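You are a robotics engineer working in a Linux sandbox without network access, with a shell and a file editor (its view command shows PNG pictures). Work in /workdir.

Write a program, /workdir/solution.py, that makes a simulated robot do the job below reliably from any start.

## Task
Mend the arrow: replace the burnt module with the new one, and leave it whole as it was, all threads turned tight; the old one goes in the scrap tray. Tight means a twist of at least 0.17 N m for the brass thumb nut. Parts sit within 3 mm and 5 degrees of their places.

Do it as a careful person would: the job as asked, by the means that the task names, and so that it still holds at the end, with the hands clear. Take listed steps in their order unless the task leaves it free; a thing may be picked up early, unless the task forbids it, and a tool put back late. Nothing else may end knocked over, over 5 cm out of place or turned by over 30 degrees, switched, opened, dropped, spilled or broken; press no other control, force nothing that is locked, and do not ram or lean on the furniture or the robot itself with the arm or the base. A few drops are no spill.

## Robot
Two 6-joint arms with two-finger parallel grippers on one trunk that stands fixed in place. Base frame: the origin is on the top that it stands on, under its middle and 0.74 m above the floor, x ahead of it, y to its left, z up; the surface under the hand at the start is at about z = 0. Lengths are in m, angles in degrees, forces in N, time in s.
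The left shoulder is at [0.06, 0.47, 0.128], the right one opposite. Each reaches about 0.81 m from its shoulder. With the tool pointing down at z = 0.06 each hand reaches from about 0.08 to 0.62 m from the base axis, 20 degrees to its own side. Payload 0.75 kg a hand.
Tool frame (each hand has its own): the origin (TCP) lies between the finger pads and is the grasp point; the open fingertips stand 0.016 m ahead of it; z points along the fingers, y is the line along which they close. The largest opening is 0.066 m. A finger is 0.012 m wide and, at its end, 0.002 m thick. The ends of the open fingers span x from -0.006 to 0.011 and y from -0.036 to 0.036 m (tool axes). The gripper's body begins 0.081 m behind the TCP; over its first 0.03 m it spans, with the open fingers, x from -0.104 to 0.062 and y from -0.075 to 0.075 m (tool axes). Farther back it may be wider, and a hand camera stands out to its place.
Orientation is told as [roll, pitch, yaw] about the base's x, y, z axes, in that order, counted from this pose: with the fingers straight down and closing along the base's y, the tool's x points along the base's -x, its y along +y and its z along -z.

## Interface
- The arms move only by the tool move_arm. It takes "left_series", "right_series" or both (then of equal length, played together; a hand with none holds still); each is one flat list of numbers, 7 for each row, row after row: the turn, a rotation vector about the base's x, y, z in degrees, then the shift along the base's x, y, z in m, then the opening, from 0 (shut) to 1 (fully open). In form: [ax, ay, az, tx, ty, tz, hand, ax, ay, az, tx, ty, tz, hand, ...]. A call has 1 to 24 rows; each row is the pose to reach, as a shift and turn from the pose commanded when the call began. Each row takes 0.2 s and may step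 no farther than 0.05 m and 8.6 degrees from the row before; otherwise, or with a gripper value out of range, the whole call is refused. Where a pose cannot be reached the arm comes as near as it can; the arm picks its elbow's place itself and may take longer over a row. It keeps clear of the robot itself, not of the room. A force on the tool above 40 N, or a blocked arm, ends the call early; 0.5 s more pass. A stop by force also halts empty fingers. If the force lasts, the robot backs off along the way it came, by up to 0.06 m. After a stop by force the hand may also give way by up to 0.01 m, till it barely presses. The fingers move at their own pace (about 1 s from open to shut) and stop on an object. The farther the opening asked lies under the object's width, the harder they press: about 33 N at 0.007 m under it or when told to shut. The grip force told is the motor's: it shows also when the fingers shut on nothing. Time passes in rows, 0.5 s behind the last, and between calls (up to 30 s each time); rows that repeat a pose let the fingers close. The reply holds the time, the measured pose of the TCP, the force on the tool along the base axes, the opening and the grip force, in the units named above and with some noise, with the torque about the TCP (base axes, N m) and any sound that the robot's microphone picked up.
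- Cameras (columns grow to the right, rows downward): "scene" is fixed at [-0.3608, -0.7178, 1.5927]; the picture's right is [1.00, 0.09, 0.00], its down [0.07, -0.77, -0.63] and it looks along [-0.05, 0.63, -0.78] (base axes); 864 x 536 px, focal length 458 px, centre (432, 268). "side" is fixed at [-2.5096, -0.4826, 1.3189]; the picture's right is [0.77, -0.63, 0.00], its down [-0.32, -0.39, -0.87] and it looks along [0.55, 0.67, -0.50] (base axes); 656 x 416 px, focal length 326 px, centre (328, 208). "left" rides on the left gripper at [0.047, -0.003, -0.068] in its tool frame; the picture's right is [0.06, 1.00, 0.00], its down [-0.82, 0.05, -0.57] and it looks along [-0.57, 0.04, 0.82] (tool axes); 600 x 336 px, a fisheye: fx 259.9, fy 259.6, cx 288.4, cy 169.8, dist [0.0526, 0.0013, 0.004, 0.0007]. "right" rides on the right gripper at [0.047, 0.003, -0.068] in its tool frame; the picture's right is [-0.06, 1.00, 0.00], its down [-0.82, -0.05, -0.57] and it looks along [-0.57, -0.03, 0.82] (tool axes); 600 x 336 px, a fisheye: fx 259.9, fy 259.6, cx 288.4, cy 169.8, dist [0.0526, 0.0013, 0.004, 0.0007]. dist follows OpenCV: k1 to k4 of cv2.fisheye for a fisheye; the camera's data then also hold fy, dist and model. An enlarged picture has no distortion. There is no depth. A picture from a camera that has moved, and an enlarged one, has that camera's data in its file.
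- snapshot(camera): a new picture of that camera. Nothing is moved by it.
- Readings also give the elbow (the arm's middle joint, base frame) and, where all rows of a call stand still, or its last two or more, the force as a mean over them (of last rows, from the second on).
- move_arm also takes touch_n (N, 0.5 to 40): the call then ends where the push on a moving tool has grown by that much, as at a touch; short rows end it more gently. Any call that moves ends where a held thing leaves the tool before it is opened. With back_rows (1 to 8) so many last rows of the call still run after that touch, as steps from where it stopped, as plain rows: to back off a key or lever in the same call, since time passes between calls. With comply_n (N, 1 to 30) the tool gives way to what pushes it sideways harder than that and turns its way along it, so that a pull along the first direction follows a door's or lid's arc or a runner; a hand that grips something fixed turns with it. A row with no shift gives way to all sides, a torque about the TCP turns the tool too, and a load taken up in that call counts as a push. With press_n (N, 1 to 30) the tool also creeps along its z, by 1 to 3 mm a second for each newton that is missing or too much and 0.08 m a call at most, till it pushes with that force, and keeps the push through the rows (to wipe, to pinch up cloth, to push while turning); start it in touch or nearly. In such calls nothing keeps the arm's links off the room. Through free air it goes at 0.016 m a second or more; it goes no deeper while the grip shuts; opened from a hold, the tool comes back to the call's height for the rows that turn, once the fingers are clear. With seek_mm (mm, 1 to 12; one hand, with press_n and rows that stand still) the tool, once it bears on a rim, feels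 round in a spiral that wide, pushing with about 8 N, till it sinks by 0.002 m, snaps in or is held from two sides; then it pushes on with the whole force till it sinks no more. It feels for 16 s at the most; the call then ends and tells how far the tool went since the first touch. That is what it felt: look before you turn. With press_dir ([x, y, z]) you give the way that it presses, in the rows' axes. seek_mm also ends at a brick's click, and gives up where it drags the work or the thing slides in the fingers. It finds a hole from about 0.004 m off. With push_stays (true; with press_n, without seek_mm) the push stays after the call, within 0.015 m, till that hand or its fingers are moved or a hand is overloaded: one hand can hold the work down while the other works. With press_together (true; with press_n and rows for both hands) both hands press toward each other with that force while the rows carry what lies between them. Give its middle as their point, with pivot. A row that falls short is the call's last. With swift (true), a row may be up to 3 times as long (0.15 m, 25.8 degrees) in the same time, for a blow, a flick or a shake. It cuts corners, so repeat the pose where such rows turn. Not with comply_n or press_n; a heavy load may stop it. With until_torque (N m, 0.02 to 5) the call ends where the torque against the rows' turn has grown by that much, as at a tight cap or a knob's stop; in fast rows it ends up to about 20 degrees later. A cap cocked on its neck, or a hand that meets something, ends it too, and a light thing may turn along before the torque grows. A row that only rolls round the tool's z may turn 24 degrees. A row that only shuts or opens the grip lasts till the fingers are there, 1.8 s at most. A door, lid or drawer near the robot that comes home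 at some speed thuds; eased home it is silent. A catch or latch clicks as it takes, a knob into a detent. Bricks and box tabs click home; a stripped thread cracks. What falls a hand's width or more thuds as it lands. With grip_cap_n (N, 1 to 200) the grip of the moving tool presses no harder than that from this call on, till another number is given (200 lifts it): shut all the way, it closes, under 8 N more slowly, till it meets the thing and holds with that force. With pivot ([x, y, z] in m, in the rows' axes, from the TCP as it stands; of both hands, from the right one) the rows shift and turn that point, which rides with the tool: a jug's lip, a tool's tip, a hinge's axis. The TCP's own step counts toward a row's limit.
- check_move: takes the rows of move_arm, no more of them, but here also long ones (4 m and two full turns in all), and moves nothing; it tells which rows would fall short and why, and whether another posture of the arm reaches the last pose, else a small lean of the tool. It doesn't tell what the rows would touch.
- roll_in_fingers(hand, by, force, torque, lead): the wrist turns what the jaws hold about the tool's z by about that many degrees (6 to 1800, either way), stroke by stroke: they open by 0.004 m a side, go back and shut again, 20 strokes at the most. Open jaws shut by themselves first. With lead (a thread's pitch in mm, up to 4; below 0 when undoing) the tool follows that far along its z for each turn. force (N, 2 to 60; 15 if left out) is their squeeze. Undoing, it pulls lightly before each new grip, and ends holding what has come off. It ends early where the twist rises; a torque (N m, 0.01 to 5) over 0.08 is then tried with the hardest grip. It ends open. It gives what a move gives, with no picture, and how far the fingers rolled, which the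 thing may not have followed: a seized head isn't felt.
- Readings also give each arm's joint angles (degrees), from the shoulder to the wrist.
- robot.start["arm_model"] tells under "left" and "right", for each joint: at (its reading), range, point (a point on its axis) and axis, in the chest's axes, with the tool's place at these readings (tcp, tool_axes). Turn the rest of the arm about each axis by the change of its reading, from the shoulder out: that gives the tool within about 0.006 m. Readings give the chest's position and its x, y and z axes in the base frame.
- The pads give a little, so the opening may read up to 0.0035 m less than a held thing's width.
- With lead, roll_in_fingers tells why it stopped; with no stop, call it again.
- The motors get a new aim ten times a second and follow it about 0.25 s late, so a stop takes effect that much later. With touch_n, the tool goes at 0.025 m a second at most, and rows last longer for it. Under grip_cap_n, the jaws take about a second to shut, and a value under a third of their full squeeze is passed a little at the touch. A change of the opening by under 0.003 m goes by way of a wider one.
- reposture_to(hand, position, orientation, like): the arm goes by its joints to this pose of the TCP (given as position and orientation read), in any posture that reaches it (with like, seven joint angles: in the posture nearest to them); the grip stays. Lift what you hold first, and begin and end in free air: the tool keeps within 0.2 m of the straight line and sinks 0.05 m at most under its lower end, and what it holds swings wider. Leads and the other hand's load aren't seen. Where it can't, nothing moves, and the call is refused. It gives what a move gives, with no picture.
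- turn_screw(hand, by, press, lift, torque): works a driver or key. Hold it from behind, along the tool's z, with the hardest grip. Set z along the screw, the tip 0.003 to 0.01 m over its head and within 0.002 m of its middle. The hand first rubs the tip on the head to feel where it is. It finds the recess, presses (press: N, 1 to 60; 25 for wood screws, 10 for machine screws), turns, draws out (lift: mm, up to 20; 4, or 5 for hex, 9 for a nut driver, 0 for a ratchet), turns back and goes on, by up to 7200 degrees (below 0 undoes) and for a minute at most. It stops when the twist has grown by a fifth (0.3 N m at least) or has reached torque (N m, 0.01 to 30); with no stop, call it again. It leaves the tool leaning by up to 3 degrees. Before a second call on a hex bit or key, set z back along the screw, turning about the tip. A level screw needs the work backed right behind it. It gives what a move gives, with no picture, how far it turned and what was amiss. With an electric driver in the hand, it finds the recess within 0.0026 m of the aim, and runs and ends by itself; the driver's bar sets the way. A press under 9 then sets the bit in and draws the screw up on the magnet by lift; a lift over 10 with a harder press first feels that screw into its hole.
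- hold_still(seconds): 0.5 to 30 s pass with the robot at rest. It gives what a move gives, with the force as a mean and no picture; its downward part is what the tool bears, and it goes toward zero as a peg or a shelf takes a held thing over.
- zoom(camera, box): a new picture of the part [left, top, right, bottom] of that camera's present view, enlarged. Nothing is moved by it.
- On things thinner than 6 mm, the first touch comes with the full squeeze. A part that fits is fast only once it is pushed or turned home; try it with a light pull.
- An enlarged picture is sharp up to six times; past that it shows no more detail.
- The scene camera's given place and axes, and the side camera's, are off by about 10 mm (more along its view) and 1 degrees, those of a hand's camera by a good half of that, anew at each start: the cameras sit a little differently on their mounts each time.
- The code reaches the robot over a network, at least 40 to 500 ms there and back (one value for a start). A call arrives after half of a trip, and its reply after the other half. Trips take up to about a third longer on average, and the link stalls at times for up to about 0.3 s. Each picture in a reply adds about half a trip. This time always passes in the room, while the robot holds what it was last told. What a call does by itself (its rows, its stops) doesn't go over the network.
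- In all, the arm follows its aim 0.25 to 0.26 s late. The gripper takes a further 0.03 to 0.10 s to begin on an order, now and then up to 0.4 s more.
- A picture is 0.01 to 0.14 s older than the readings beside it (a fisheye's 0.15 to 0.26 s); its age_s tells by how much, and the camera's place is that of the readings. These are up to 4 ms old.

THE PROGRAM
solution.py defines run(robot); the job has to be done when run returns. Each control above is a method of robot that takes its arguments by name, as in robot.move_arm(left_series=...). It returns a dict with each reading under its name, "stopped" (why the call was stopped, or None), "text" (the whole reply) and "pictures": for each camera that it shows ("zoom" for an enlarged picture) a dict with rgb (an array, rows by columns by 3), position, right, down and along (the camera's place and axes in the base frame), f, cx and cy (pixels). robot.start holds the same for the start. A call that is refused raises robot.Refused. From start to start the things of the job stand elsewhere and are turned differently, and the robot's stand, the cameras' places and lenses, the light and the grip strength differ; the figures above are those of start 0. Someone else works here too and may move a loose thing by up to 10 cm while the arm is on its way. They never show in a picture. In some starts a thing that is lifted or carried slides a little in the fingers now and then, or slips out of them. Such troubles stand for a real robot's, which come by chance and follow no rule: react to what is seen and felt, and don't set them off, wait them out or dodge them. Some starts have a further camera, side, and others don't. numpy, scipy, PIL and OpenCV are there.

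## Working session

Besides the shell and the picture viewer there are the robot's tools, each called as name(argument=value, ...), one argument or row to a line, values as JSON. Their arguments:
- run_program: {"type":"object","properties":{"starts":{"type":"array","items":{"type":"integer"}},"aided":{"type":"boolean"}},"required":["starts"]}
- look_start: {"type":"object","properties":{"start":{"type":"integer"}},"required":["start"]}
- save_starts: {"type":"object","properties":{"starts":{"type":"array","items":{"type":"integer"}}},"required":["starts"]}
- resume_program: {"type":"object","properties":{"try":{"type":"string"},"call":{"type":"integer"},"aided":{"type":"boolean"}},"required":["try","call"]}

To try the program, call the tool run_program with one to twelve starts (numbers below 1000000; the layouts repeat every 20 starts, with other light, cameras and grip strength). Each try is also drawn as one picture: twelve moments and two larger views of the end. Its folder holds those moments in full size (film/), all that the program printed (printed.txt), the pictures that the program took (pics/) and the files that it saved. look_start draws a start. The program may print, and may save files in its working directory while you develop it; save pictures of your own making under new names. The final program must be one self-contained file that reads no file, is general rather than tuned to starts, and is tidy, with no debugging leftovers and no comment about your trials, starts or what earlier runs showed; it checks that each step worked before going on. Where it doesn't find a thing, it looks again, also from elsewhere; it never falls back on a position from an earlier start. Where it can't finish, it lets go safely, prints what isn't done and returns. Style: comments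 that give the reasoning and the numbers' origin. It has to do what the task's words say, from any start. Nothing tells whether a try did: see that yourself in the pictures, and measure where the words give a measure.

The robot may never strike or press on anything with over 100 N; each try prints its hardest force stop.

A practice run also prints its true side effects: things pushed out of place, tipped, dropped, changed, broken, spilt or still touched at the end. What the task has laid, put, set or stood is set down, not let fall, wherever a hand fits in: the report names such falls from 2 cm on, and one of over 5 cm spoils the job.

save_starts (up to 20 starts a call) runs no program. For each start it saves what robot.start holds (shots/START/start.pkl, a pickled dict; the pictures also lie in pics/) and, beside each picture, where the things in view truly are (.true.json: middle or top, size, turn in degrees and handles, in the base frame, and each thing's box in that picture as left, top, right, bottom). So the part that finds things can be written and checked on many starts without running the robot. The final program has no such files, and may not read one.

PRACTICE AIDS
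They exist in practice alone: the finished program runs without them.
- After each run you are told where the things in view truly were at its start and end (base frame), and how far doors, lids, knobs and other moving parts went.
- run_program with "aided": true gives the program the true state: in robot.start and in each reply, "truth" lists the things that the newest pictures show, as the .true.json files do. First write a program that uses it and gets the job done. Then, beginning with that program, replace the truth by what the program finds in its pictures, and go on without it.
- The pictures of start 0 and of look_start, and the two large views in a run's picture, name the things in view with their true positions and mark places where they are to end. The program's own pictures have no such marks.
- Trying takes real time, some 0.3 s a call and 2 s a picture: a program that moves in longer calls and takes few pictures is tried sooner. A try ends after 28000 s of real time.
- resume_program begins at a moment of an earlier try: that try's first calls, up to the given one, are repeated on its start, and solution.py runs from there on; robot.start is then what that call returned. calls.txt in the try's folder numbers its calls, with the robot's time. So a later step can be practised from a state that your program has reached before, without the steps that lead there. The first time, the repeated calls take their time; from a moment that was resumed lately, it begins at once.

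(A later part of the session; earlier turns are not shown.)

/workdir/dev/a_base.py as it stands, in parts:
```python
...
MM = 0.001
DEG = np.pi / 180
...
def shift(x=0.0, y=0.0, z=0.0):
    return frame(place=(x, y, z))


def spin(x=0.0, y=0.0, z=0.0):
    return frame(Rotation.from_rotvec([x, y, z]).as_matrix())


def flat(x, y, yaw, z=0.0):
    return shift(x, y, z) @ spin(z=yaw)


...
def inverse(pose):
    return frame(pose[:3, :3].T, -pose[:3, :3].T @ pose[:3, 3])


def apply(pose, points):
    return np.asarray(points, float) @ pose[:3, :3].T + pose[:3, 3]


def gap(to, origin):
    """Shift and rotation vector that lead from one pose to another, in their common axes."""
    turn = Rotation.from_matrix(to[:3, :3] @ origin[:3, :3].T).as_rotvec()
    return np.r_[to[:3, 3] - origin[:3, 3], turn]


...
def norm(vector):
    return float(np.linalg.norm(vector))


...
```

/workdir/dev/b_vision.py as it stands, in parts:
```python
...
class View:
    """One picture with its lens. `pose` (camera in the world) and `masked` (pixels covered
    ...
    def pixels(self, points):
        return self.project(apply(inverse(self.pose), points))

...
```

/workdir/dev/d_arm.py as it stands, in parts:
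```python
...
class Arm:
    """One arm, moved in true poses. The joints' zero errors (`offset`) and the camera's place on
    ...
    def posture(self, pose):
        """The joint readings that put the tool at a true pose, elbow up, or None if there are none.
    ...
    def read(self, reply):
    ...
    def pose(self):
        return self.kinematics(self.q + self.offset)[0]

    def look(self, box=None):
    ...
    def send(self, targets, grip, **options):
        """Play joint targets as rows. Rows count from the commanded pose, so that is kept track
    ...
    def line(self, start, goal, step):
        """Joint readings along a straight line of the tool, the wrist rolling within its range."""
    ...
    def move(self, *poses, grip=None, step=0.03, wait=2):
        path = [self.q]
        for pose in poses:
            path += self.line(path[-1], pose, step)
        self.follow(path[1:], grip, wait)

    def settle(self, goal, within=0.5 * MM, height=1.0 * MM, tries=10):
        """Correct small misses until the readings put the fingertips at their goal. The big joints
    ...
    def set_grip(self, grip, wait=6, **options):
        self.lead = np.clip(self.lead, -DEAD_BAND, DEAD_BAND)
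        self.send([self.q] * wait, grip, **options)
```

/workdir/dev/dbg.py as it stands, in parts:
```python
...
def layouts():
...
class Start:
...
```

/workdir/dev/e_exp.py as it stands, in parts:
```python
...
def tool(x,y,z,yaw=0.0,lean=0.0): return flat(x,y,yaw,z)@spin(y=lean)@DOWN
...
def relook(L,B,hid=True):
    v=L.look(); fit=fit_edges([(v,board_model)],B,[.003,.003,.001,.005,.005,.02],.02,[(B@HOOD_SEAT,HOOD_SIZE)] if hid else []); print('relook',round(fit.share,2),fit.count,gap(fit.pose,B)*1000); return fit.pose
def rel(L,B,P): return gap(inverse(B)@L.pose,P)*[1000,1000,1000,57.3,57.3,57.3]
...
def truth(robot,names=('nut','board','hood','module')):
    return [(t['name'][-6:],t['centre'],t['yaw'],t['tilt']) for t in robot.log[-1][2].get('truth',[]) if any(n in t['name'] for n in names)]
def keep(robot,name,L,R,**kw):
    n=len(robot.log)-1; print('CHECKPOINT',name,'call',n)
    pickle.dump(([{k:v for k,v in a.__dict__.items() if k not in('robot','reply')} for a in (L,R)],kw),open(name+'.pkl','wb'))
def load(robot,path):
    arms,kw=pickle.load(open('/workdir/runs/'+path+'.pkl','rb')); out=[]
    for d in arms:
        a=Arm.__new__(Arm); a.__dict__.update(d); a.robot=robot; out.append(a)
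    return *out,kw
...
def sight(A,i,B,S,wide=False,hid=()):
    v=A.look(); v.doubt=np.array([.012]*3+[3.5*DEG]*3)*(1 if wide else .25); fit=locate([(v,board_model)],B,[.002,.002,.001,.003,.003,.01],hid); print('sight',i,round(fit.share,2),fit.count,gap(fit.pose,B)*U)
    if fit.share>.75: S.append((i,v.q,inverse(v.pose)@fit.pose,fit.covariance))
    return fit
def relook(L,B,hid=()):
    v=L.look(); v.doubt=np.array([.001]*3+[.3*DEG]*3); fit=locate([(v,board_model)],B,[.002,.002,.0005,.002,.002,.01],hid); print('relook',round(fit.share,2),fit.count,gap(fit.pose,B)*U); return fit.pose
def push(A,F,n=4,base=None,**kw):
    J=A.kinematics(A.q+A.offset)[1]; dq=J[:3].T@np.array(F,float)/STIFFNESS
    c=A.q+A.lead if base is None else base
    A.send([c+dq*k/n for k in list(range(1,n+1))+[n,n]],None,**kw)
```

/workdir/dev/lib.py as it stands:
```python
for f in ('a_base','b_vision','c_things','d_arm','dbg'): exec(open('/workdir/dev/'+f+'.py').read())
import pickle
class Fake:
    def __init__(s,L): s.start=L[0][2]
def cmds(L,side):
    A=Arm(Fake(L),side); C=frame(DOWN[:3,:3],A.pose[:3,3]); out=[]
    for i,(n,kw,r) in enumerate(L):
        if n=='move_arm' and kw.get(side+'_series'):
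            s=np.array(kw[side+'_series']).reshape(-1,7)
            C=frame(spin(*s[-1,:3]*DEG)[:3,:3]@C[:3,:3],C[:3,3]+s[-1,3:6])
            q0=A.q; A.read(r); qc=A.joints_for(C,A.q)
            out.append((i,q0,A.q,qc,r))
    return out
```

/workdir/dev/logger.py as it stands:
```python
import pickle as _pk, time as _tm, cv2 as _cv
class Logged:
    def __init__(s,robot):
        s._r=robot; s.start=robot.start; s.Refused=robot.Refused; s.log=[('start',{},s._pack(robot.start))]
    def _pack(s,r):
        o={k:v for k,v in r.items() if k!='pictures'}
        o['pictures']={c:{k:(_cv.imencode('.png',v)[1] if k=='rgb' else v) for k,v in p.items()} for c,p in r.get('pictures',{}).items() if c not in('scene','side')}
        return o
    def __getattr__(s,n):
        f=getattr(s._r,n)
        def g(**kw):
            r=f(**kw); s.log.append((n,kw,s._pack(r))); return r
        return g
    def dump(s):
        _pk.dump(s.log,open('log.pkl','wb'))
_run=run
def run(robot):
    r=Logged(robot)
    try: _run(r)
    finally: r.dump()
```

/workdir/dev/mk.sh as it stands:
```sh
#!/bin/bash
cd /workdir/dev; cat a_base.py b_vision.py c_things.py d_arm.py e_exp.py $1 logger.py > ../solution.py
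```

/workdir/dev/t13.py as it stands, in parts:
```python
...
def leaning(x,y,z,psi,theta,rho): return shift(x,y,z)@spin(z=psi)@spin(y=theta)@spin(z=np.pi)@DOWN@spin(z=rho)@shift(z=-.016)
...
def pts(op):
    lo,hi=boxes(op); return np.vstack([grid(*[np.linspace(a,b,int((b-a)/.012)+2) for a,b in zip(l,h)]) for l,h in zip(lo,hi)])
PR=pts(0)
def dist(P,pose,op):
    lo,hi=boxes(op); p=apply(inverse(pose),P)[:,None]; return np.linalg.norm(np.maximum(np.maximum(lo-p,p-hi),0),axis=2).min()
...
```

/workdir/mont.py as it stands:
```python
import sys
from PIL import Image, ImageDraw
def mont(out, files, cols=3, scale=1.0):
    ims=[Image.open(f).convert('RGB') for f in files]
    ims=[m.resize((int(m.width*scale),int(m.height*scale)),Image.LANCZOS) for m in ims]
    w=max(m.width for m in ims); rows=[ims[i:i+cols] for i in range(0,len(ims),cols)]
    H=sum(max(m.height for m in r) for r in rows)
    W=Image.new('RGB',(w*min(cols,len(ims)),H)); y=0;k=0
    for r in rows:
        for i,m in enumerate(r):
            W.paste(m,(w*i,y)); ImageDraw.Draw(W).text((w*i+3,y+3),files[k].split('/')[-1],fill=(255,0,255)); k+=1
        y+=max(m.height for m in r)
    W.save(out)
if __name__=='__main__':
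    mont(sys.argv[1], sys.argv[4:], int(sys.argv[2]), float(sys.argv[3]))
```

View /workdir/pics/m.png

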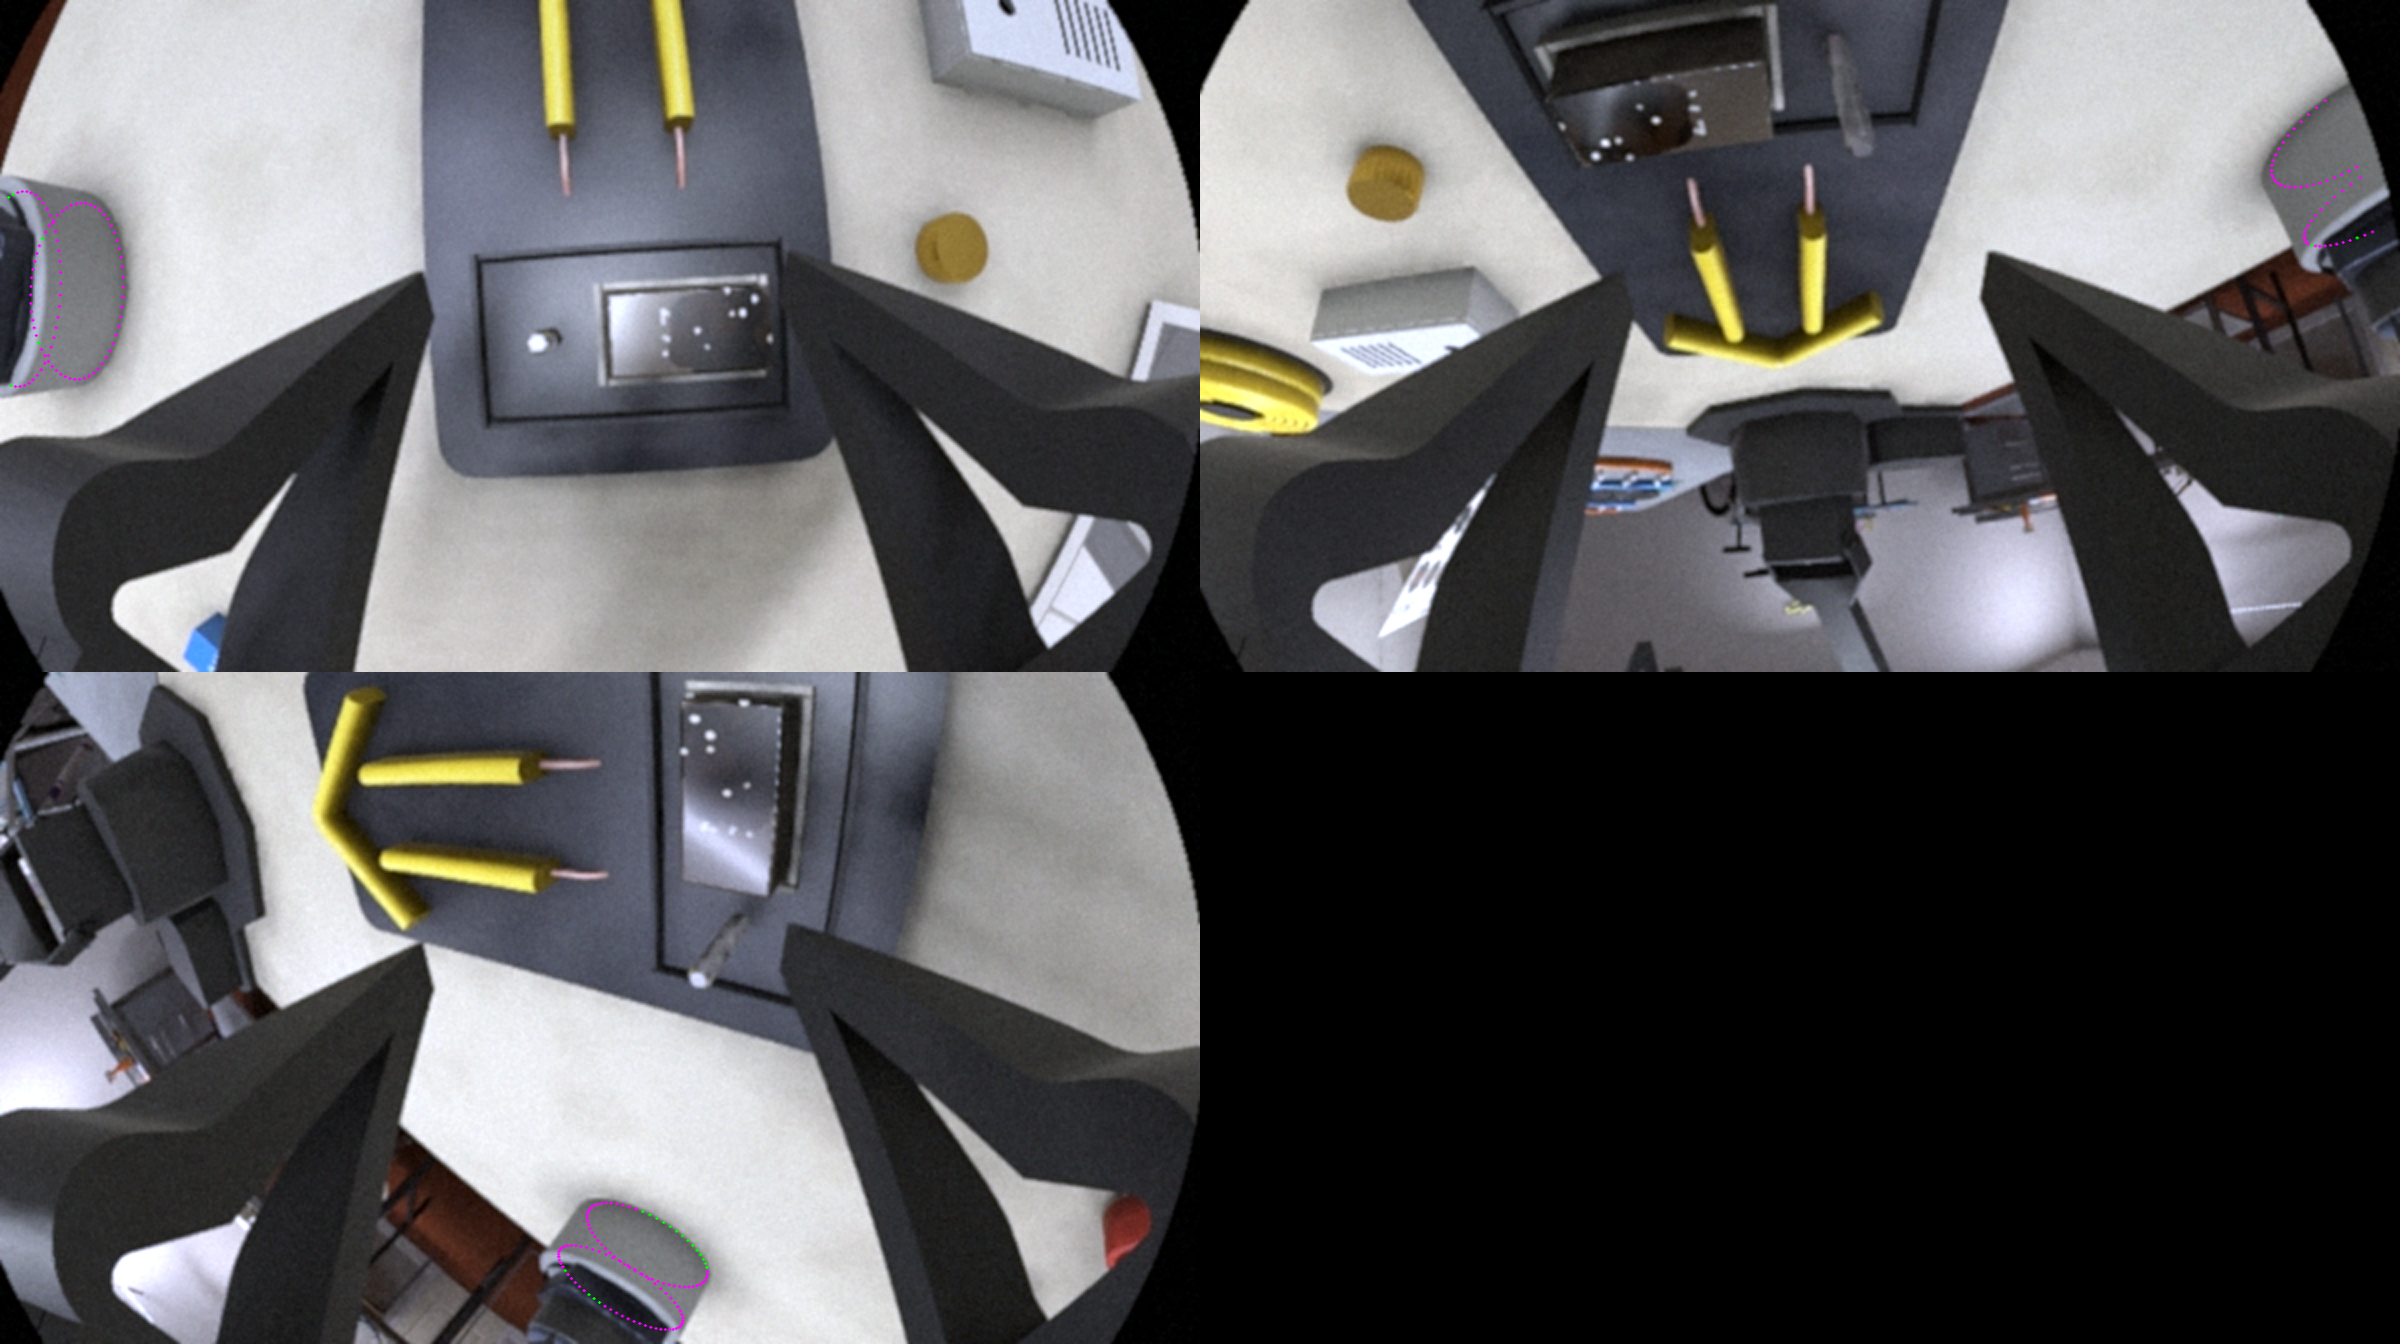

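```bash
cd /workdir/dev; cat > t17.py <<'EOF'
exec(open('lib.py').read()); exec(open('t13.py').read().split('lefts=')[0].split('\n',1)[1])
Ls=layouts(); R=Arm(Start(0),'right'); L=Arm(Start(0),'left')
def world(A,P,W):
    out=[]
    for T in Ls:
        B=T['arrow sign board']; q=A.posture(B@P); w=apply(B,W); u=apply(inverse(T['arrow sign leaflet']),w)
        mast=(np.hypot(w[:,0],w[:,1])-np.interp(w[:,2],[.05,.06,.1,.11],[.052,.042,.042,.024])).min(); leaf=(-.0965+.505*u[:,2]-u[:,1]).min()
        out.append((-1 if q is None else abs(q[4])/DEG,mast*1000,leaf*1000))
    return np.array(out)
P24=pts(.036)
lefts={}
for flip in (0,1):
  for lam in (-30,-20,-10,0,10,20,30):
    P=leaning(.075,.016,.021,np.pi/2,lam*DEG,np.pi*(1-flip)); W=apply(P,P24); o=world(L,P,W); ok=(o[:,0]>20)&(o[:,1]>15)&(o[:,2]>20); lefts[flip,lam]=P,ok
    print(flip,lam,'fisheye y',round(apply(P,[.045,0,-.068])[1],3),'low',round(W[P24[:,2]<-.055,2].min()*1000),'bad',[(s,*o[s].round().astype(int).tolist()) for s in np.where(~ok)[0]])
rights=[]
for yp,psi,th,rho in itertools.product((-.05,-.035,-.02,0,.02,.035,.05),(-45,-30,-15,0,15,30,45),(30,35,40),(0,45,90,135,180,-135,-90,-45)):
    P=leaning(.108,yp,.012,psi*DEG,th*DEG,rho*DEG); W=apply(P,PR); low=W[PR[:,2]<-.055,2].min()
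    if low<.028: continue
    c={k:min(dist(W[PR[:,2]<-.02],shift(z=dz)@v[0],.024) for dz in (0,.025))*1000 for k,v in lefts.items()}
    if max(c.values())>15: rights.append(((yp,psi,th,rho),c,world(R,P,W)))
pickle.dump((lefts,rights),open('two.pkl','wb'))
EOF
time python3 t17.py; cat > t19.py <<'EOF'
import pickle,numpy as np
lefts,rights=pickle.load(open('two.pkl','rb'))
for k,(P,okL) in lefts.items():
    best=np.zeros(20); tab=[]
    for par,c,o in rights:
        ok=(o[:,0]>15)&(o[:,1]>15)&(o[:,2]>20)&okL; best=np.maximum(best,ok*c[k])
        if c[k]>=15: tab.append((int(ok.sum()),round(c[k]),par))
    print(k,best.round().astype(int).tolist(),sorted(tab,reverse=True)[:3])
EOF
python3 t19.py
```

```text
0 -30 fisheye y -0.065 low 57 bad [(np.int64(15), 71, -4, 282), (np.int64(19), 53, 8, 308)]
0 -20 fisheye y -0.055 low 72 bad []
0 -10 fisheye y -0.043 low 87 bad []
0 0 fisheye y -0.029 low 96 bad []
0 10 fisheye y -0.014 low 90 bad [(np.int64(14), 77, 286, 4), (np.int64(17), 80, 365, 16)]
0 20 fisheye y 0.002 low 78 bad [(np.int64(6), 94, 327, 3), (np.int64(11), 88, 273, 12), (np.int64(14), 87, 300, -20), (np.int64(17), 86, 374, -7)]
0 30 fisheye y 0.019 low 52 bad [(np.int64(6), 106, 328, -20), (np.int64(11), 98, 273, -12), (np.int64(14), 97, 300, -44), (np.int64(17), 93, 376, -27)]
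1 -30 fisheye y 0.013 low 52 bad [(np.int64(9), 65, -3, 255), (np.int64(13), 65, -10, 243), (np.int64(15), 71, -22, 280), (np.int64(19), 53, -18, 307)]
1 -20 fisheye y 0.03 low 78 bad [(np.int64(13), 63, 11, 242), (np.int64(15), 70, -14, 279), (np.int64(19), 56, -5, 305)]
1 -10 fisheye y 0.046 low 90 bad [(np.int64(15), 72, 5, 278)]
1 0 fisheye y 0.061 low 96 bad []
1 10 fisheye y 0.075 low 87 bad []
1 20 fisheye y 0.087 low 72 bad []
1 30 fisheye y 0.097 low 57 bad [(np.int64(14), 97, 287, 17)]
(0, -30) [28, 28, 28, 28, 28, 28, 0, 28, 0, 28, 28, 0, 26, 28, 0, 0, 20, 0, 28, 0] [(12, 25, (0.05, 45, 35, 180)), (12, 23, (0.05, 45, 35, -135)), (12, 21, (0.05, 45, 35, 45))]
(0, -20) [15, 15, 15, 15, 15, 15, 0, 15, 0, 15, 15, 0, 15, 15, 0, 15, 14, 0, 15, 15] [(14, 15, (0.05, 45, 35, 180)), (13, 15, (0.05, 30, 35, 180))]
(0, -10) [6, 4, 7, 7, 4, 4, 7, 7, 7, 5, 7, 7, 7, 5, 7, 7, 7, 7, 4, 4] []
(0, 0) [16, 0, 19, 20, 9, 9, 20, 19, 20, 14, 18, 20, 18, 14, 20, 20, 20, 19, 0, 3] [(7, 20, (-0.05, -45, 35, -135)), (7, 19, (-0.05, -45, 40, -45)), (7, 18, (-0.05, -15, 40, 90))]
(0, 10) [25, 0, 34, 34, 18, 18, 33, 34, 34, 28, 28, 34, 25, 25, 0, 33, 33, 0, 0, 18] [(11, 16, (-0.05, -30, 30, -135)), (10, 18, (-0.05, -45, 30, -45)), (9, 28, (-0.05, -45, 35, -45))]
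(0, 20) [34, 0, 46, 46, 26, 23, 0, 46, 46, 37, 37, 0, 34, 36, 0, 40, 40, 0, 0, 23] [(10, 21, (-0.05, -30, 30, -45)), (10, 16, (-0.035, -45, 30, 135)), (10, 16, (-0.035, -45, 30, -45))]
(0, 30) [44, 0, 53, 53, 33, 31, 0, 53, 53, 47, 45, 0, 44, 47, 0, 47, 47, 0, 0, 27] [(13, 18, (-0.035, -30, 30, -45)), (12, 24, (-0.02, -45, 35, -45)), (12, 15, (-0.05, -15, 30, 90))]
(1, -30) [32, 32, 32, 32, 32, 32, 0, 32, 0, 0, 32, 0, 25, 0, 0, 0, 20, 0, 32, 0] [(10, 23, (0.05, 45, 35, 45)), (10, 23, (0.05, 45, 35, -135)), (10, 21, (0.05, 45, 35, 180))]
(1, -20) [19, 19, 18, 19, 19, 19, 0, 19, 0, 19, 19, 0, 19, 0, 0, 0, 14, 0, 19, 0] [(10, 19, (0.05, 45, 35, 135)), (10, 18, (0.05, 45, 40, 45)), (8, 16, (0.05, 30, 40, 90))]
(1, -10) [5, 5, 5, 5, 5, 5, 0, 5, 0, 5, 5, 0, 5, 5, 0, 0, 2, 0, 5, 5] []
(1, 0) [0, 0, 5, 6, 3, 5, 5, 3, 6, 2, 5, 5, 6, 2, 6, 3, 5, 5, 0, 0] []
(1, 10) [11, 0, 17, 14, 9, 12, 17, 17, 17, 17, 15, 17, 15, 13, 15, 17, 17, 17, 0, 9] [(9, 17, (-0.05, -45, 35, 135))]
(1, 20) [34, 0, 37, 34, 22, 19, 37, 37, 37, 37, 26, 37, 34, 28, 31, 37, 37, 37, 0, 19] [(14, 21, (-0.05, -30, 30, -45)), (14, 16, (-0.02, -45, 35, 180)), (13, 25, (-0.05, -30, 30, -135))]
(1, 30) [44, 0, 53, 53, 35, 27, 47, 53, 53, 45, 45, 53, 44, 42, 0, 47, 47, 53, 0, 27] [(16, 18, (-0.035, -30, 30, -45)), (15, 23, (-0.02, -45, 35, -45)), (15, 15, (-0.05, -15, 30, 90))]
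real	0m48.151s
user	0m48.121s
sys	0m0.143s
```

```bash
cd /workdir/dev; python3 - <<'EOF'
s=open('t17.py').read(); s=s[:s.index("P24=pts")]
s+='''
pulls={}
for name,P,op in [('w0',leaning(.075,.016,.021,np.pi/2,0,np.pi),.036),('w1',leaning(.075,.016,.021,np.pi/2,0,0),.036)]+[(f'l{t}_{r}',leaning(.077,.016,.022,0,t*DEG,r*DEG),.054) for t,r in ((30,0),(35,0),(40,0),(30,180),(35,180))]:
    Q=pts(op); W=apply(P,Q); o=world(R,P,W); ok=(o[:,0]>20)&(o[:,1]>15)&(o[:,2]>20); pulls[name]=P,ok,op
    print(name,'low',round(W[Q[:,2]<-.055,2].min()*1000),'bad',[(int(s),*o[s].round().astype(int).tolist()) for s in np.where(~ok)[0]])
for x,th,rho in itertools.product((-.02,-.035,-.05),(0,15),(0,90,180,-90)):
    P=leaning(x,0,.012,np.pi,th*DEG,rho*DEG); W=apply(P,PR); o=world(L,P,W); ok=(o[:,0]>15)&(o[:,1]>15)&(o[:,2]>20)
    print(x,th,rho,{k:round(min(dist(W[PR[:,2]<-.02],shift(z=dz)@v[0],v[2]) for dz in (0,.025))*1000) for k,v in pulls.items()},[(int(s),*o[s].round().astype(int).tolist()) for s in np.where(~ok)[0]])
'''
open('t20.py','w').write(s)
EOF
python3 t20.py
```

```text
w0 low 96 bad [(0, -1, 81, 281), (5, -1, 153, 183), (6, -1, 282, 54), (14, -1, 256, 31), (16, -1, 185, 148), (17, -1, 335, 41), (18, -1, 104, 257)]
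w1 low 96 bad [(0, -1, 81, 310), (5, -1, 132, 224), (6, -1, 248, 94), (14, -1, 221, 70), (16, -1, 150, 187), (17, -1, 300, 79), (18, -1, 87, 297)]
l30_0 low 58 bad [(0, 47, 11, 308), (15, 19, 82, 248), (17, -1, 344, 38)]
l35_0 low 49 bad [(0, 43, -4, 308), (15, 14, 83, 245), (17, -1, 346, 33), (19, 12, 64, 291)]
l40_0 low 41 bad [(0, 39, -17, 308), (2, 17, 141, 137), (5, 16, 91, 217), (15, 12, 84, 243), (17, -1, 345, 27), (19, 4, 64, 291)]
l30_180 low 53 bad [(0, 47, -30, 307), (5, -1, 105, 218), (15, 19, 82, 248), (17, -1, 344, 20), (19, -1, 64, 290)]
l35_180 low 40 bad [(0, 43, -35, 307), (5, -1, 98, 217), (15, 14, 83, 245), (17, -1, 346, 12), (19, -1, 64, 291)]
-0.02 0 0 {'w0': 0, 'w1': 0, 'l30_0': 0, 'l35_0': 0, 'l40_0': 0, 'l30_180': 0, 'l35_180': 0} []
-0.02 0 90 {'w0': 0, 'w1': 0, 'l30_0': 9, 'l35_0': 21, 'l40_0': 31, 'l30_180': 6, 'l35_180': 14} [(3, -1, 244, 123)]
-0.02 0 180 {'w0': 0, 'w1': 0, 'l30_0': 9, 'l35_0': 21, 'l40_0': 34, 'l30_180': 18, 'l35_180': 27} [(10, -1, 111, 269), (16, -1, 160, 230)]
-0.02 0 -90 {'w0': 0, 'w1': 0, 'l30_0': 9, 'l35_0': 21, 'l40_0': 31, 'l30_180': 6, 'l35_180': 14} []
-0.02 15 0 {'w0': 0, 'w1': 0, 'l30_0': 0, 'l35_0': 0, 'l40_0': 1, 'l30_180': 1, 'l35_180': 7} []
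-0.02 15 90 {'w0': 0, 'w1': 0, 'l30_0': 28, 'l35_0': 37, 'l40_0': 47, 'l30_180': 31, 'l35_180': 40} [(0, -1, 207, 239), (1, -1, 210, 135)]
-0.02 15 180 {'w0': 0, 'w1': 0, 'l30_0': 43, 'l35_0': 52, 'l40_0': 62, 'l30_180': 42, 'l35_180': 51} [(10, -1, 122, 280), (16, -1, 165, 241)]
-0.02 15 -90 {'w0': 0, 'w1': 0, 'l30_0': 28, 'l35_0': 37, 'l40_0': 47, 'l30_180': 31, 'l35_180': 40} []
-0.035 0 0 {'w0': 0, 'w1': 0, 'l30_0': 0, 'l35_0': 0, 'l40_0': 0, 'l30_180': 0, 'l35_180': 0} []
-0.035 0 90 {'w0': 0, 'w1': 0, 'l30_0': 23, 'l35_0': 36, 'l40_0': 45, 'l30_180': 21, 'l35_180': 29} [(3, -1, 258, 113)]
-0.035 0 180 {'w0': 0, 'w1': 0, 'l30_0': 23, 'l35_0': 36, 'l40_0': 49, 'l30_180': 32, 'l35_180': 41} [(10, -1, 118, 275), (16, -1, 163, 236)]
-0.035 0 -90 {'w0': 0, 'w1': 0, 'l30_0': 23, 'l35_0': 36, 'l40_0': 45, 'l30_180': 21, 'l35_180': 29} []
-0.035 15 0 {'w0': 0, 'w1': 0, 'l30_0': 0, 'l35_0': 0, 'l40_0': 13, 'l30_180': 11, 'l35_180': 20} []
-0.035 15 90 {'w0': 0, 'w1': 0, 'l30_0': 35, 'l35_0': 47, 'l40_0': 58, 'l30_180': 46, 'l35_180': 55} [(0, -1, 222, 229), (1, -1, 224, 125)]
-0.035 15 180 {'w0': 0, 'w1': 0, 'l30_0': 50, 'l35_0': 61, 'l40_0': 72, 'l30_180': 57, 'l35_180': 65} [(10, -1, 130, 286), (16, -1, 170, 248)]
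-0.035 15 -90 {'w0': 0, 'w1': 0, 'l30_0': 35, 'l35_0': 47, 'l40_0': 58, 'l30_180': 46, 'l35_180': 55} []
-0.05 0 0 {'w0': 0, 'w1': 0, 'l30_0': 0, 'l35_0': 0, 'l40_0': 7, 'l30_180': 0, 'l35_180': 3} []
-0.05 0 90 {'w0': 0, 'w1': 0, 'l30_0': 38, 'l35_0': 49, 'l40_0': 58, 'l30_180': 36, 'l35_180': 44} [(3, -1, 272, 102)]
-0.05 0 180 {'w0': 0, 'w1': 0, 'l30_0': 38, 'l35_0': 51, 'l40_0': 64, 'l30_180': 47, 'l35_180': 56} [(10, -1, 125, 281), (16, -1, 167, 243)]
-0.05 0 -90 {'w0': 0, 'w1': 0, 'l30_0': 38, 'l35_0': 49, 'l40_0': 58, 'l30_180': 36, 'l35_180': 44} []
-0.05 15 0 {'w0': 0, 'w1': 0, 'l30_0': 2, 'l35_0': 14, 'l40_0': 27, 'l30_180': 26, 'l35_180': 34} []
-0.05 15 90 {'w0': 0, 'w1': 0, 'l30_0': 46, 'l35_0': 58, 'l40_0': 71, 'l30_180': 61, 'l35_180': 69} [(1, -1, 238, 116)]
-0.05 15 180 {'w0': 9, 'w1': 9, 'l30_0': 60, 'l35_0': 72, 'l40_0': 84, 'l30_180': 71, 'l35_180': 80} [(10, -1, 139, 292), (16, -1, 176, 255)]
-0.05 15 -90 {'w0': 0, 'w1': 0, 'l30_0': 46, 'l35_0': 58, 'l40_0': 71, 'l30_180': 61, 'l35_180': 69} []
```

```bash
cd /workdir/dev; cat > x7.py <<'EOF'
def sounds(A): return [l for l in A.reply['text'].split('\n') if not l.startswith(('left','right','chest','clock'))]
def run(robot):
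    L,R,kw=load(robot,'015_start16/both'); B=kw['B']; S=kw['S']
    H=leaning(.108,-.03,.012,-45*DEG,35*DEG,-45*DEG); print(R.posture(B@H)/DEG)
    R.move(B@shift(z=.07)@H,grip=0); R.move(B@shift(z=.02)@H,step=.01); R.settle(B@shift(z=.02)@H,1*MM,2*MM); BR=relook(R,B)
    R.move(BR@shift(z=.006)@H,step=.003); R.settle(BR@shift(z=.006)@H,1*MM,1.5*MM); print(rel(R,BR,H),R.force)
    for k in range(8):
        push(R,[0,0,-3],n=2); print('pushed',rel(R,BR,H),R.force)
    R.look()
    G=leaning(.075,.013,.0225,np.pi/2,30*DEG,0); print(L.posture(B@G)/DEG)
    L.move(B@shift(-.05,.03,.07)@G,grip=.6); L.move(B@shift(0,0,.025)@G,step=.01); L.settle(B@shift(0,0,.025)@G); B=relook(L,B)
    L.move(B@G,step=.003); L.settle(B@G); L.look([170,0,430,260]); print(rel(L,B,G),L.force)
    keep(robot,'held',L,R,B=B,S=S)
    L.set_grip(0.,grip_cap_n=200); print(L.opening,rel(L,B,G),L.force); robot.zoom(camera='side',box=[200,120,400,260])
    for k in range(24):
        push(L,[0,0,1],n=1); print(k,rel(L,B,G),L.force,L.torque,L.opening,sounds(L))
        if rel(L,B,G)[2]>8: break
    L.look(); print(truth(robot,('board','burnt')))
    keep(robot,'pulled',L,R,B=B,S=S)
EOF
./mk.sh x7.py
```

```text
(no output)
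```

resume_program(
  try="015_start16",
  call=166,
  aided=true,
)

```text
start 16: the program ran to its end; ended at 355 s after 46 calls; force stops 0; side effects: arrow board is still touched; arrow burnt is still touched; picture: runs/016_start16/film.png
truly, at the start (base frame, m): arrow sign board middle [0.227, 0.157, 0.024], turned -63.0 degrees; grey hood middle [0.261, 0.09, 0.026], turned -63.0 degrees; new module middle [0.163, -0.119, 0.01], turned 80.0 degrees; brass thumb nut middle [0.239, 0.079, 0.047], turned -63.0 degrees; scrap tray top [0.276, -0.152, 0.004], turned 82.0 degrees; scrap tray middle [0.276, -0.152, 0.012], turned 82.0 degrees; arrow sign leaflet middle [0.571, -0.008, 0.133], turned -90.0 degrees; yellow neon reel middle [0.545, 0.405, 0.018], turned -138.0 degrees; blue neon vee middle [0.294, -0.315, 0.008], turned -86.0 degrees; orange neon curl middle [0.391, -0.34, 0.008], turned -98.0 degrees; long blue neon stroke middle [0.195, -0.315, 0.008], turned -93.0 degrees
truly, at the end (base frame, m): arrow sign board middle [0.227, 0.157, 0.024], turned -63.0 degrees; grey hood middle [0.364, 0.267, 0.014], turned -67.0 degrees; new module middle [0.163, -0.119, 0.01], turned 80.0 degrees; brass thumb nut middle [0.355, 0.165, 0.007], turned -36.0 degrees; burnt module middle [0.277, 0.093, 0.03], turned -63.0 degrees; scrap tray top [0.276, -0.152, 0.004], turned 82.0 degrees; scrap tray middle [0.276, -0.152, 0.012], turned 82.0 degrees; arrow sign leaflet middle [0.571, -0.008, 0.133], turned -90.0 degrees; blue neon vee middle [0.294, -0.315, 0.008], turned -86.0 degrees; long blue neon stroke middle [0.195, -0.315, 0.008], turned -93.0 degrees; orange neon curl middle [0.391, -0.34, 0.008], turned -98.0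 degrees; yellow neon reel middle [0.545, 0.405, 0.018], turned -138.0 degrees
[ 66.6   26.21 100.53  11.98  20.06 -53.05]
relook 0.55 51 [ 0.69  0.51  2.53  0.35 -0.04 -0.27]
[ 0.58 -0.58  6.34  0.14  0.15  0.15] [1.27 0.32 3.09]
pushed [ 0.62 -0.72  3.73 -0.12  0.07 -0.11] [ 0.58 -0.96  7.65]
pushed [ 0.69 -0.7   3.66 -0.03  0.09 -0.14] [ 1.02  0.32 12.25]
pushed [ 0.89 -0.68  3.59  0.14  0.2  -0.1 ] [ 1.77  3.2  14.54]
pushed [ 0.89 -0.69  3.48  0.13  0.2  -0.1 ] [ 1.01  1.43 20.48]
pushed [ 0.92 -0.59  3.39  0.22  0.09  0.05] [ 2.9   4.25 24.34]
pushed [ 1.35 -0.47  3.36  0.21  0.18  0.06] [ 3.23  5.94 32.68]
pushed [ 1.4  -0.51  3.29  0.3   0.09  0.12] [ 2.77  5.22 35.17]
pushed [ 1.45 -0.47  3.16  0.48 -0.09  0.23] [ 3.09  4.46 38.85]
[  45.48   27.48   94.17   33.05   70.54 -117.97]
relook 0.81 75 [-0.86 -1.26 -0.18  0.01 -0.06  0.02]
[ 0.38 -0.06  0.57  0.24  0.06 -0.08] [ 1.8 -1.1 -3.6]
CHECKPOINT held call 34
0.0228 [-0.44 -0.73  1.17  0.13  0.23 -0.38] [-1.73  1.9   0.11]
0 [-0.3  -0.69  1.17  0.13  0.23 -0.38] [-2.68  2.37 -1.05] [-0.02 -0.13 -0.01] 0.0228 ['heard: pop']
1 [-0.3  -0.69  1.27  0.13  0.23 -0.38] [-1.99  1.25 -2.74] [ 0.01 -0.05  0.  ] 0.0228 ['heard: snap']
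2 [-0.22 -0.73  2.25  0.04  0.23 -0.37] [-2.08  2.28 -2.9 ] [ 0.08  0.   -0.13] 0.0228 ['heard: pop']
3 [-0.22 -0.73  2.25  0.04  0.23 -0.37] [ 1.31 -0.53 -2.18] [ 0.    0.13 -0.02] 0.0228 []
4 [-0.17 -0.65  2.45  0.04  0.23 -0.27] [ 1.4  -0.92 -3.76] [-0.05  0.03 -0.04] 0.0228 []
5 [-0.12 -0.55  2.66  0.14  0.23 -0.27] [ 3.67 -2.5  -4.43] [ 0.02  0.12 -0.08] 0.0228 []
6 [-0.11 -0.54  2.96  0.14  0.24 -0.37] [ 0.19  0.91 -5.3 ] [-0.04 -0.03 -0.02] 0.0228 []
7 [ 2.56 -0.29  7.6   0.19 -0.71  0.01] [ 2.2  -2.17 -4.01] [ 0.05 -0.15  0.05] 0.0228 []
8 [ 4.   -0.56 10.17  0.1  -0.87 -0.27] [-1.01 -0.07 -3.86] [-0.03 -0.12  0.01] 0.0228 []
[(' board', [0.227, 0.157, 0.024], -63.0, 0), ('module', [0.277, 0.093, 0.03], -63.0, 1)]
CHECKPOINT pulled call 46
```

```bash
cd /workdir; sed -n '1,3p;145,172p' runs/015_start16/calls.txt | cut -c1-150; ls runs
```

```text
1 2.6 s move_arm
2 4.7 s move_arm
3 5.0 s snapshot
145 245.6 s snapshot
146 249.1 s move_arm
147 249.4 s snapshot
148 249.9 s zoom
149 250.3 s zoom
150 251.8 s move_arm
151 252.1 s snapshot
152 254.8 s move_arm
153 255.0 s snapshot
154 258.3 s move_arm
155 258.6 s snapshot
156 263.6 s move_arm
157 263.8 s snapshot
158 268.2 s move_arm
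159 268.4 s snapshot
160 268.8 s zoom
161 272.3 s move_arm
162 272.6 s snapshot
163 276.4 s move_arm
164 276.7 s snapshot
165 281.8 s move_arm
166 282.0 s snapshot
167 285.2 s move_arm
168 286.3 s move_arm
169 287.5 s move_arm
170 287.7 s snapshot
171 289.9 s move_arm
172 290.1 s snapshot
002_start16
003_start16
004_start16
004_start2
004_start5
005_start16
006_start16
006_start2
007_start16
008_start16
009_start16
010_start16
011_start16
012_start16
013_start16
014_start16
015_start16
016_start16
```

```bash
cd /workdir/dev; cat > t21.py <<'EOF'
exec(open('lib.py').read())
import sys
for run in sys.argv[1:]:
    for i,(n,k,r) in enumerate(pickle.load(open(f'/workdir/runs/{run}/log.pkl','rb'))):
        h=[l for l in r.get('text','').split('\n') if 'heard' in l]
        if h: print(run,i,n,h,r.get('heard'),r.get('left_opening'),r.get('left_position'),r.get('left_wrist_force'))
EOF
python3 t21.py 010_start16 011_start16 015_start16 016_start16; cd ..; python3 mont.py pics/m.png 2 1 $(ls runs/016_start16/pics/*.png | tail -6)
```

```text
015_start16 49 move_arm ['heard: pop'] pop 0.0449 [0.2744, 0.1071, 0.0372] [0.6, -2.2, 0.0]
016_start16 37 move_arm ['heard: pop'] pop 0.0228 [0.2799, 0.0969, 0.0409] [-2.3, 2.1, -1.5]
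016_start16 38 move_arm ['heard: snap'] snap 0.0228 [0.2799, 0.0969, 0.041] [-1.0, 0.2, -2.0]
016_start16 39 move_arm ['heard: pop'] pop 0.0228 [0.2799, 0.0968, 0.042] [-0.9, 0.8, -0.5]
```

View /workdir/pics/m.png

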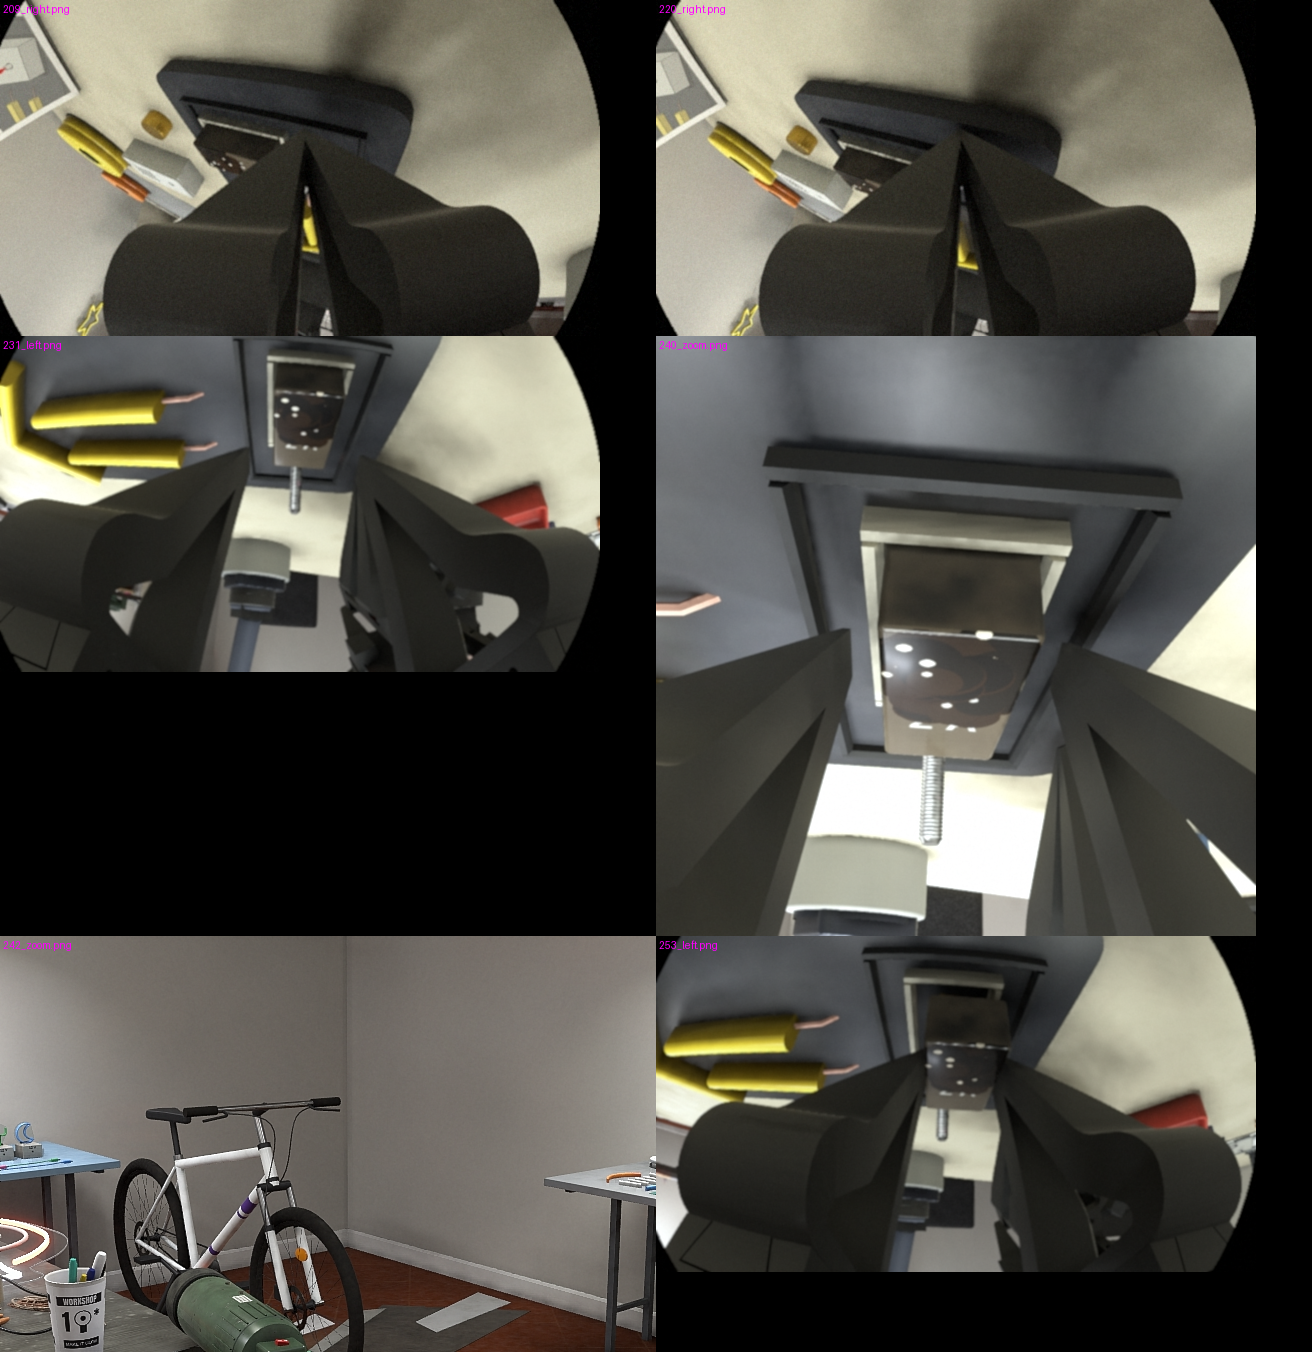

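```bash
cd /workdir/dev; cat >> e_exp.py <<'EOF'
def tr(robot,name):
    for n,k,r in robot.log[::-1]:
        for t in r.get('truth',[]):
            if t['name']==name and 'centre' in t: return flat(*t['centre'][:2],t['yaw']*DEG,t['foot_top_z'][0])
def zoom_at(A,point,radius):
    v=View(A.robot.start['pictures'][A.side]) if A.side in A.robot.start.get('pictures',{}) else A.v0
    v.pose=A.pose@A.mount; c=v.pixels(np.array(point,float)); h=float(np.clip(v.focal[0]*radius/norm(point-v.pose[:3,3]),30,160)); c=np.clip(c,h,v.size-h)
    return A.look([int(c[0]-h),int(c[1]-h),int(c[0]-h)+int(2*h),int(c[1]-h)+int(2*h)])
def down(A,P,depth=.012,n=4):
    A.send([q+A.lead for q in A.line(A.q,shift(z=-depth)@P,.002)],None,touch_n=n); print('down',bool(A.reply['stopped']),gap(A.pose,P)*U,A.reply.get('heard'))
EOF
cat > x8.py <<'EOF'
def run(robot):
    L,R,kw=load(robot,'016_start16/pulled'); B=kw['B']; S=kw['S']
    L.v0=L.look(); R.v0=R.look()
    L.move(shift(z=.015)@L.pose,step=.005)
    R.send([R.q+R.lead*k/4 for k in (3,2,1,0,0)],None); R.move(R.pose@shift(z=-.06),step=.01); R.move(tool(.2,-.3,.2,0,20*DEG),grip=1)
    L.move(shift(z=.03)@L.pose,step=.01); L.look(); L.look([170,0,430,260])
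    G=leaning(0,-.003,.0105,np.pi/2,30*DEG,0)
    T=tr(robot,'scrap tray') ; T=flat(.276,-.152,82*DEG) if T is None else T
    M=flat(.272,-.142,19*DEG,.004)
    L.move(shift(z=.08)@M@G); L.look(); zoom_at(L,T[:3,3],.1); L.move(shift(z=.012)@M@G,step=.01); L.look(); down(L,M@G); L.set_grip(.6); L.move(shift(z=.08)@L.pose,step=.01); L.look(); zoom_at(L,T[:3,3],.08); print(truth(robot))
    for P in (tool(.075,0,.10,np.pi/2),tool(.075,.016,.068,np.pi/2),tool(.075,.03,.07,np.pi/2,-15*DEG),tool(.075,.016,.07,0),tool(.075,.016,.07,-np.pi/2),tool(.075,0,.07,-np.pi/4,25*DEG)):
        L.move(B@P,grip=1); sight(L,0,B,S); zoom_at(L,apply(B,[.075,.016,.014]),.036); zoom_at(L,apply(B,[.075,0,.014]),.07)
    L.move(tool(.24,.3,.2))
    N=flat(.163,-.119,80*DEG); g=tool(0,0,.022,np.pi/2); print(R.posture(N@g),R.posture(N@spin(z=np.pi)@g)); g=spin(z=np.pi)@g
    for z in (.10,.04):
        R.move(shift(z=z)@N@g,grip=.7); R.look(); zoom_at(R,N[:3,3],.045)
    R.move(N@g,step=.005); R.settle(N@g); R.look([170,0,430,260]); R.set_grip(0.,grip_cap_n=20); print(R.opening); R.move(shift(z=.04)@N@g,step=.01); R.look(); R.look([170,0,430,260]); print(truth(robot))
    N=flat(.2,-.04,-100*DEG); R.move(shift(z=.04)@N@g); R.move(shift(z=.01)@N@g,step=.01); down(R,N@g); R.set_grip(.7); R.move(shift(z=.08)@R.pose,step=.01); R.look(); N=tr(robot,'new module'); print(truth(robot))
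    R.move(tool(.2,-.3,.2,0,20*DEG),grip=1)
    g=tool(0,0,.024,np.pi/2)
    for z in (.10,.04):
        L.move(shift(z=z)@N@g,grip=.7); L.look(); zoom_at(L,N[:3,3],.045)
    L.move(N@g,step=.005); L.settle(N@g); L.look([170,0,430,260]); L.set_grip(0.,grip_cap_n=200); print(L.opening); L.move(shift(z=.05)@N@g,step=.01); L.look(); L.look([170,0,430,260]); print(truth(robot))
    K=B@shift(.075,.016,.012)@g
    L.move(shift(z=.045)@K); L.look(); L.look([170,0,430,260]); L.move(shift(z=.015)@K,step=.005); L.settle(shift(z=.015)@K); L.look(); L.look([170,0,430,260]); print(truth(robot))
    del L.v0,R.v0; keep(robot,'over',L,R,B=B,S=S)
EOF
./mk.sh x8.py
```

```text
(no output)
```

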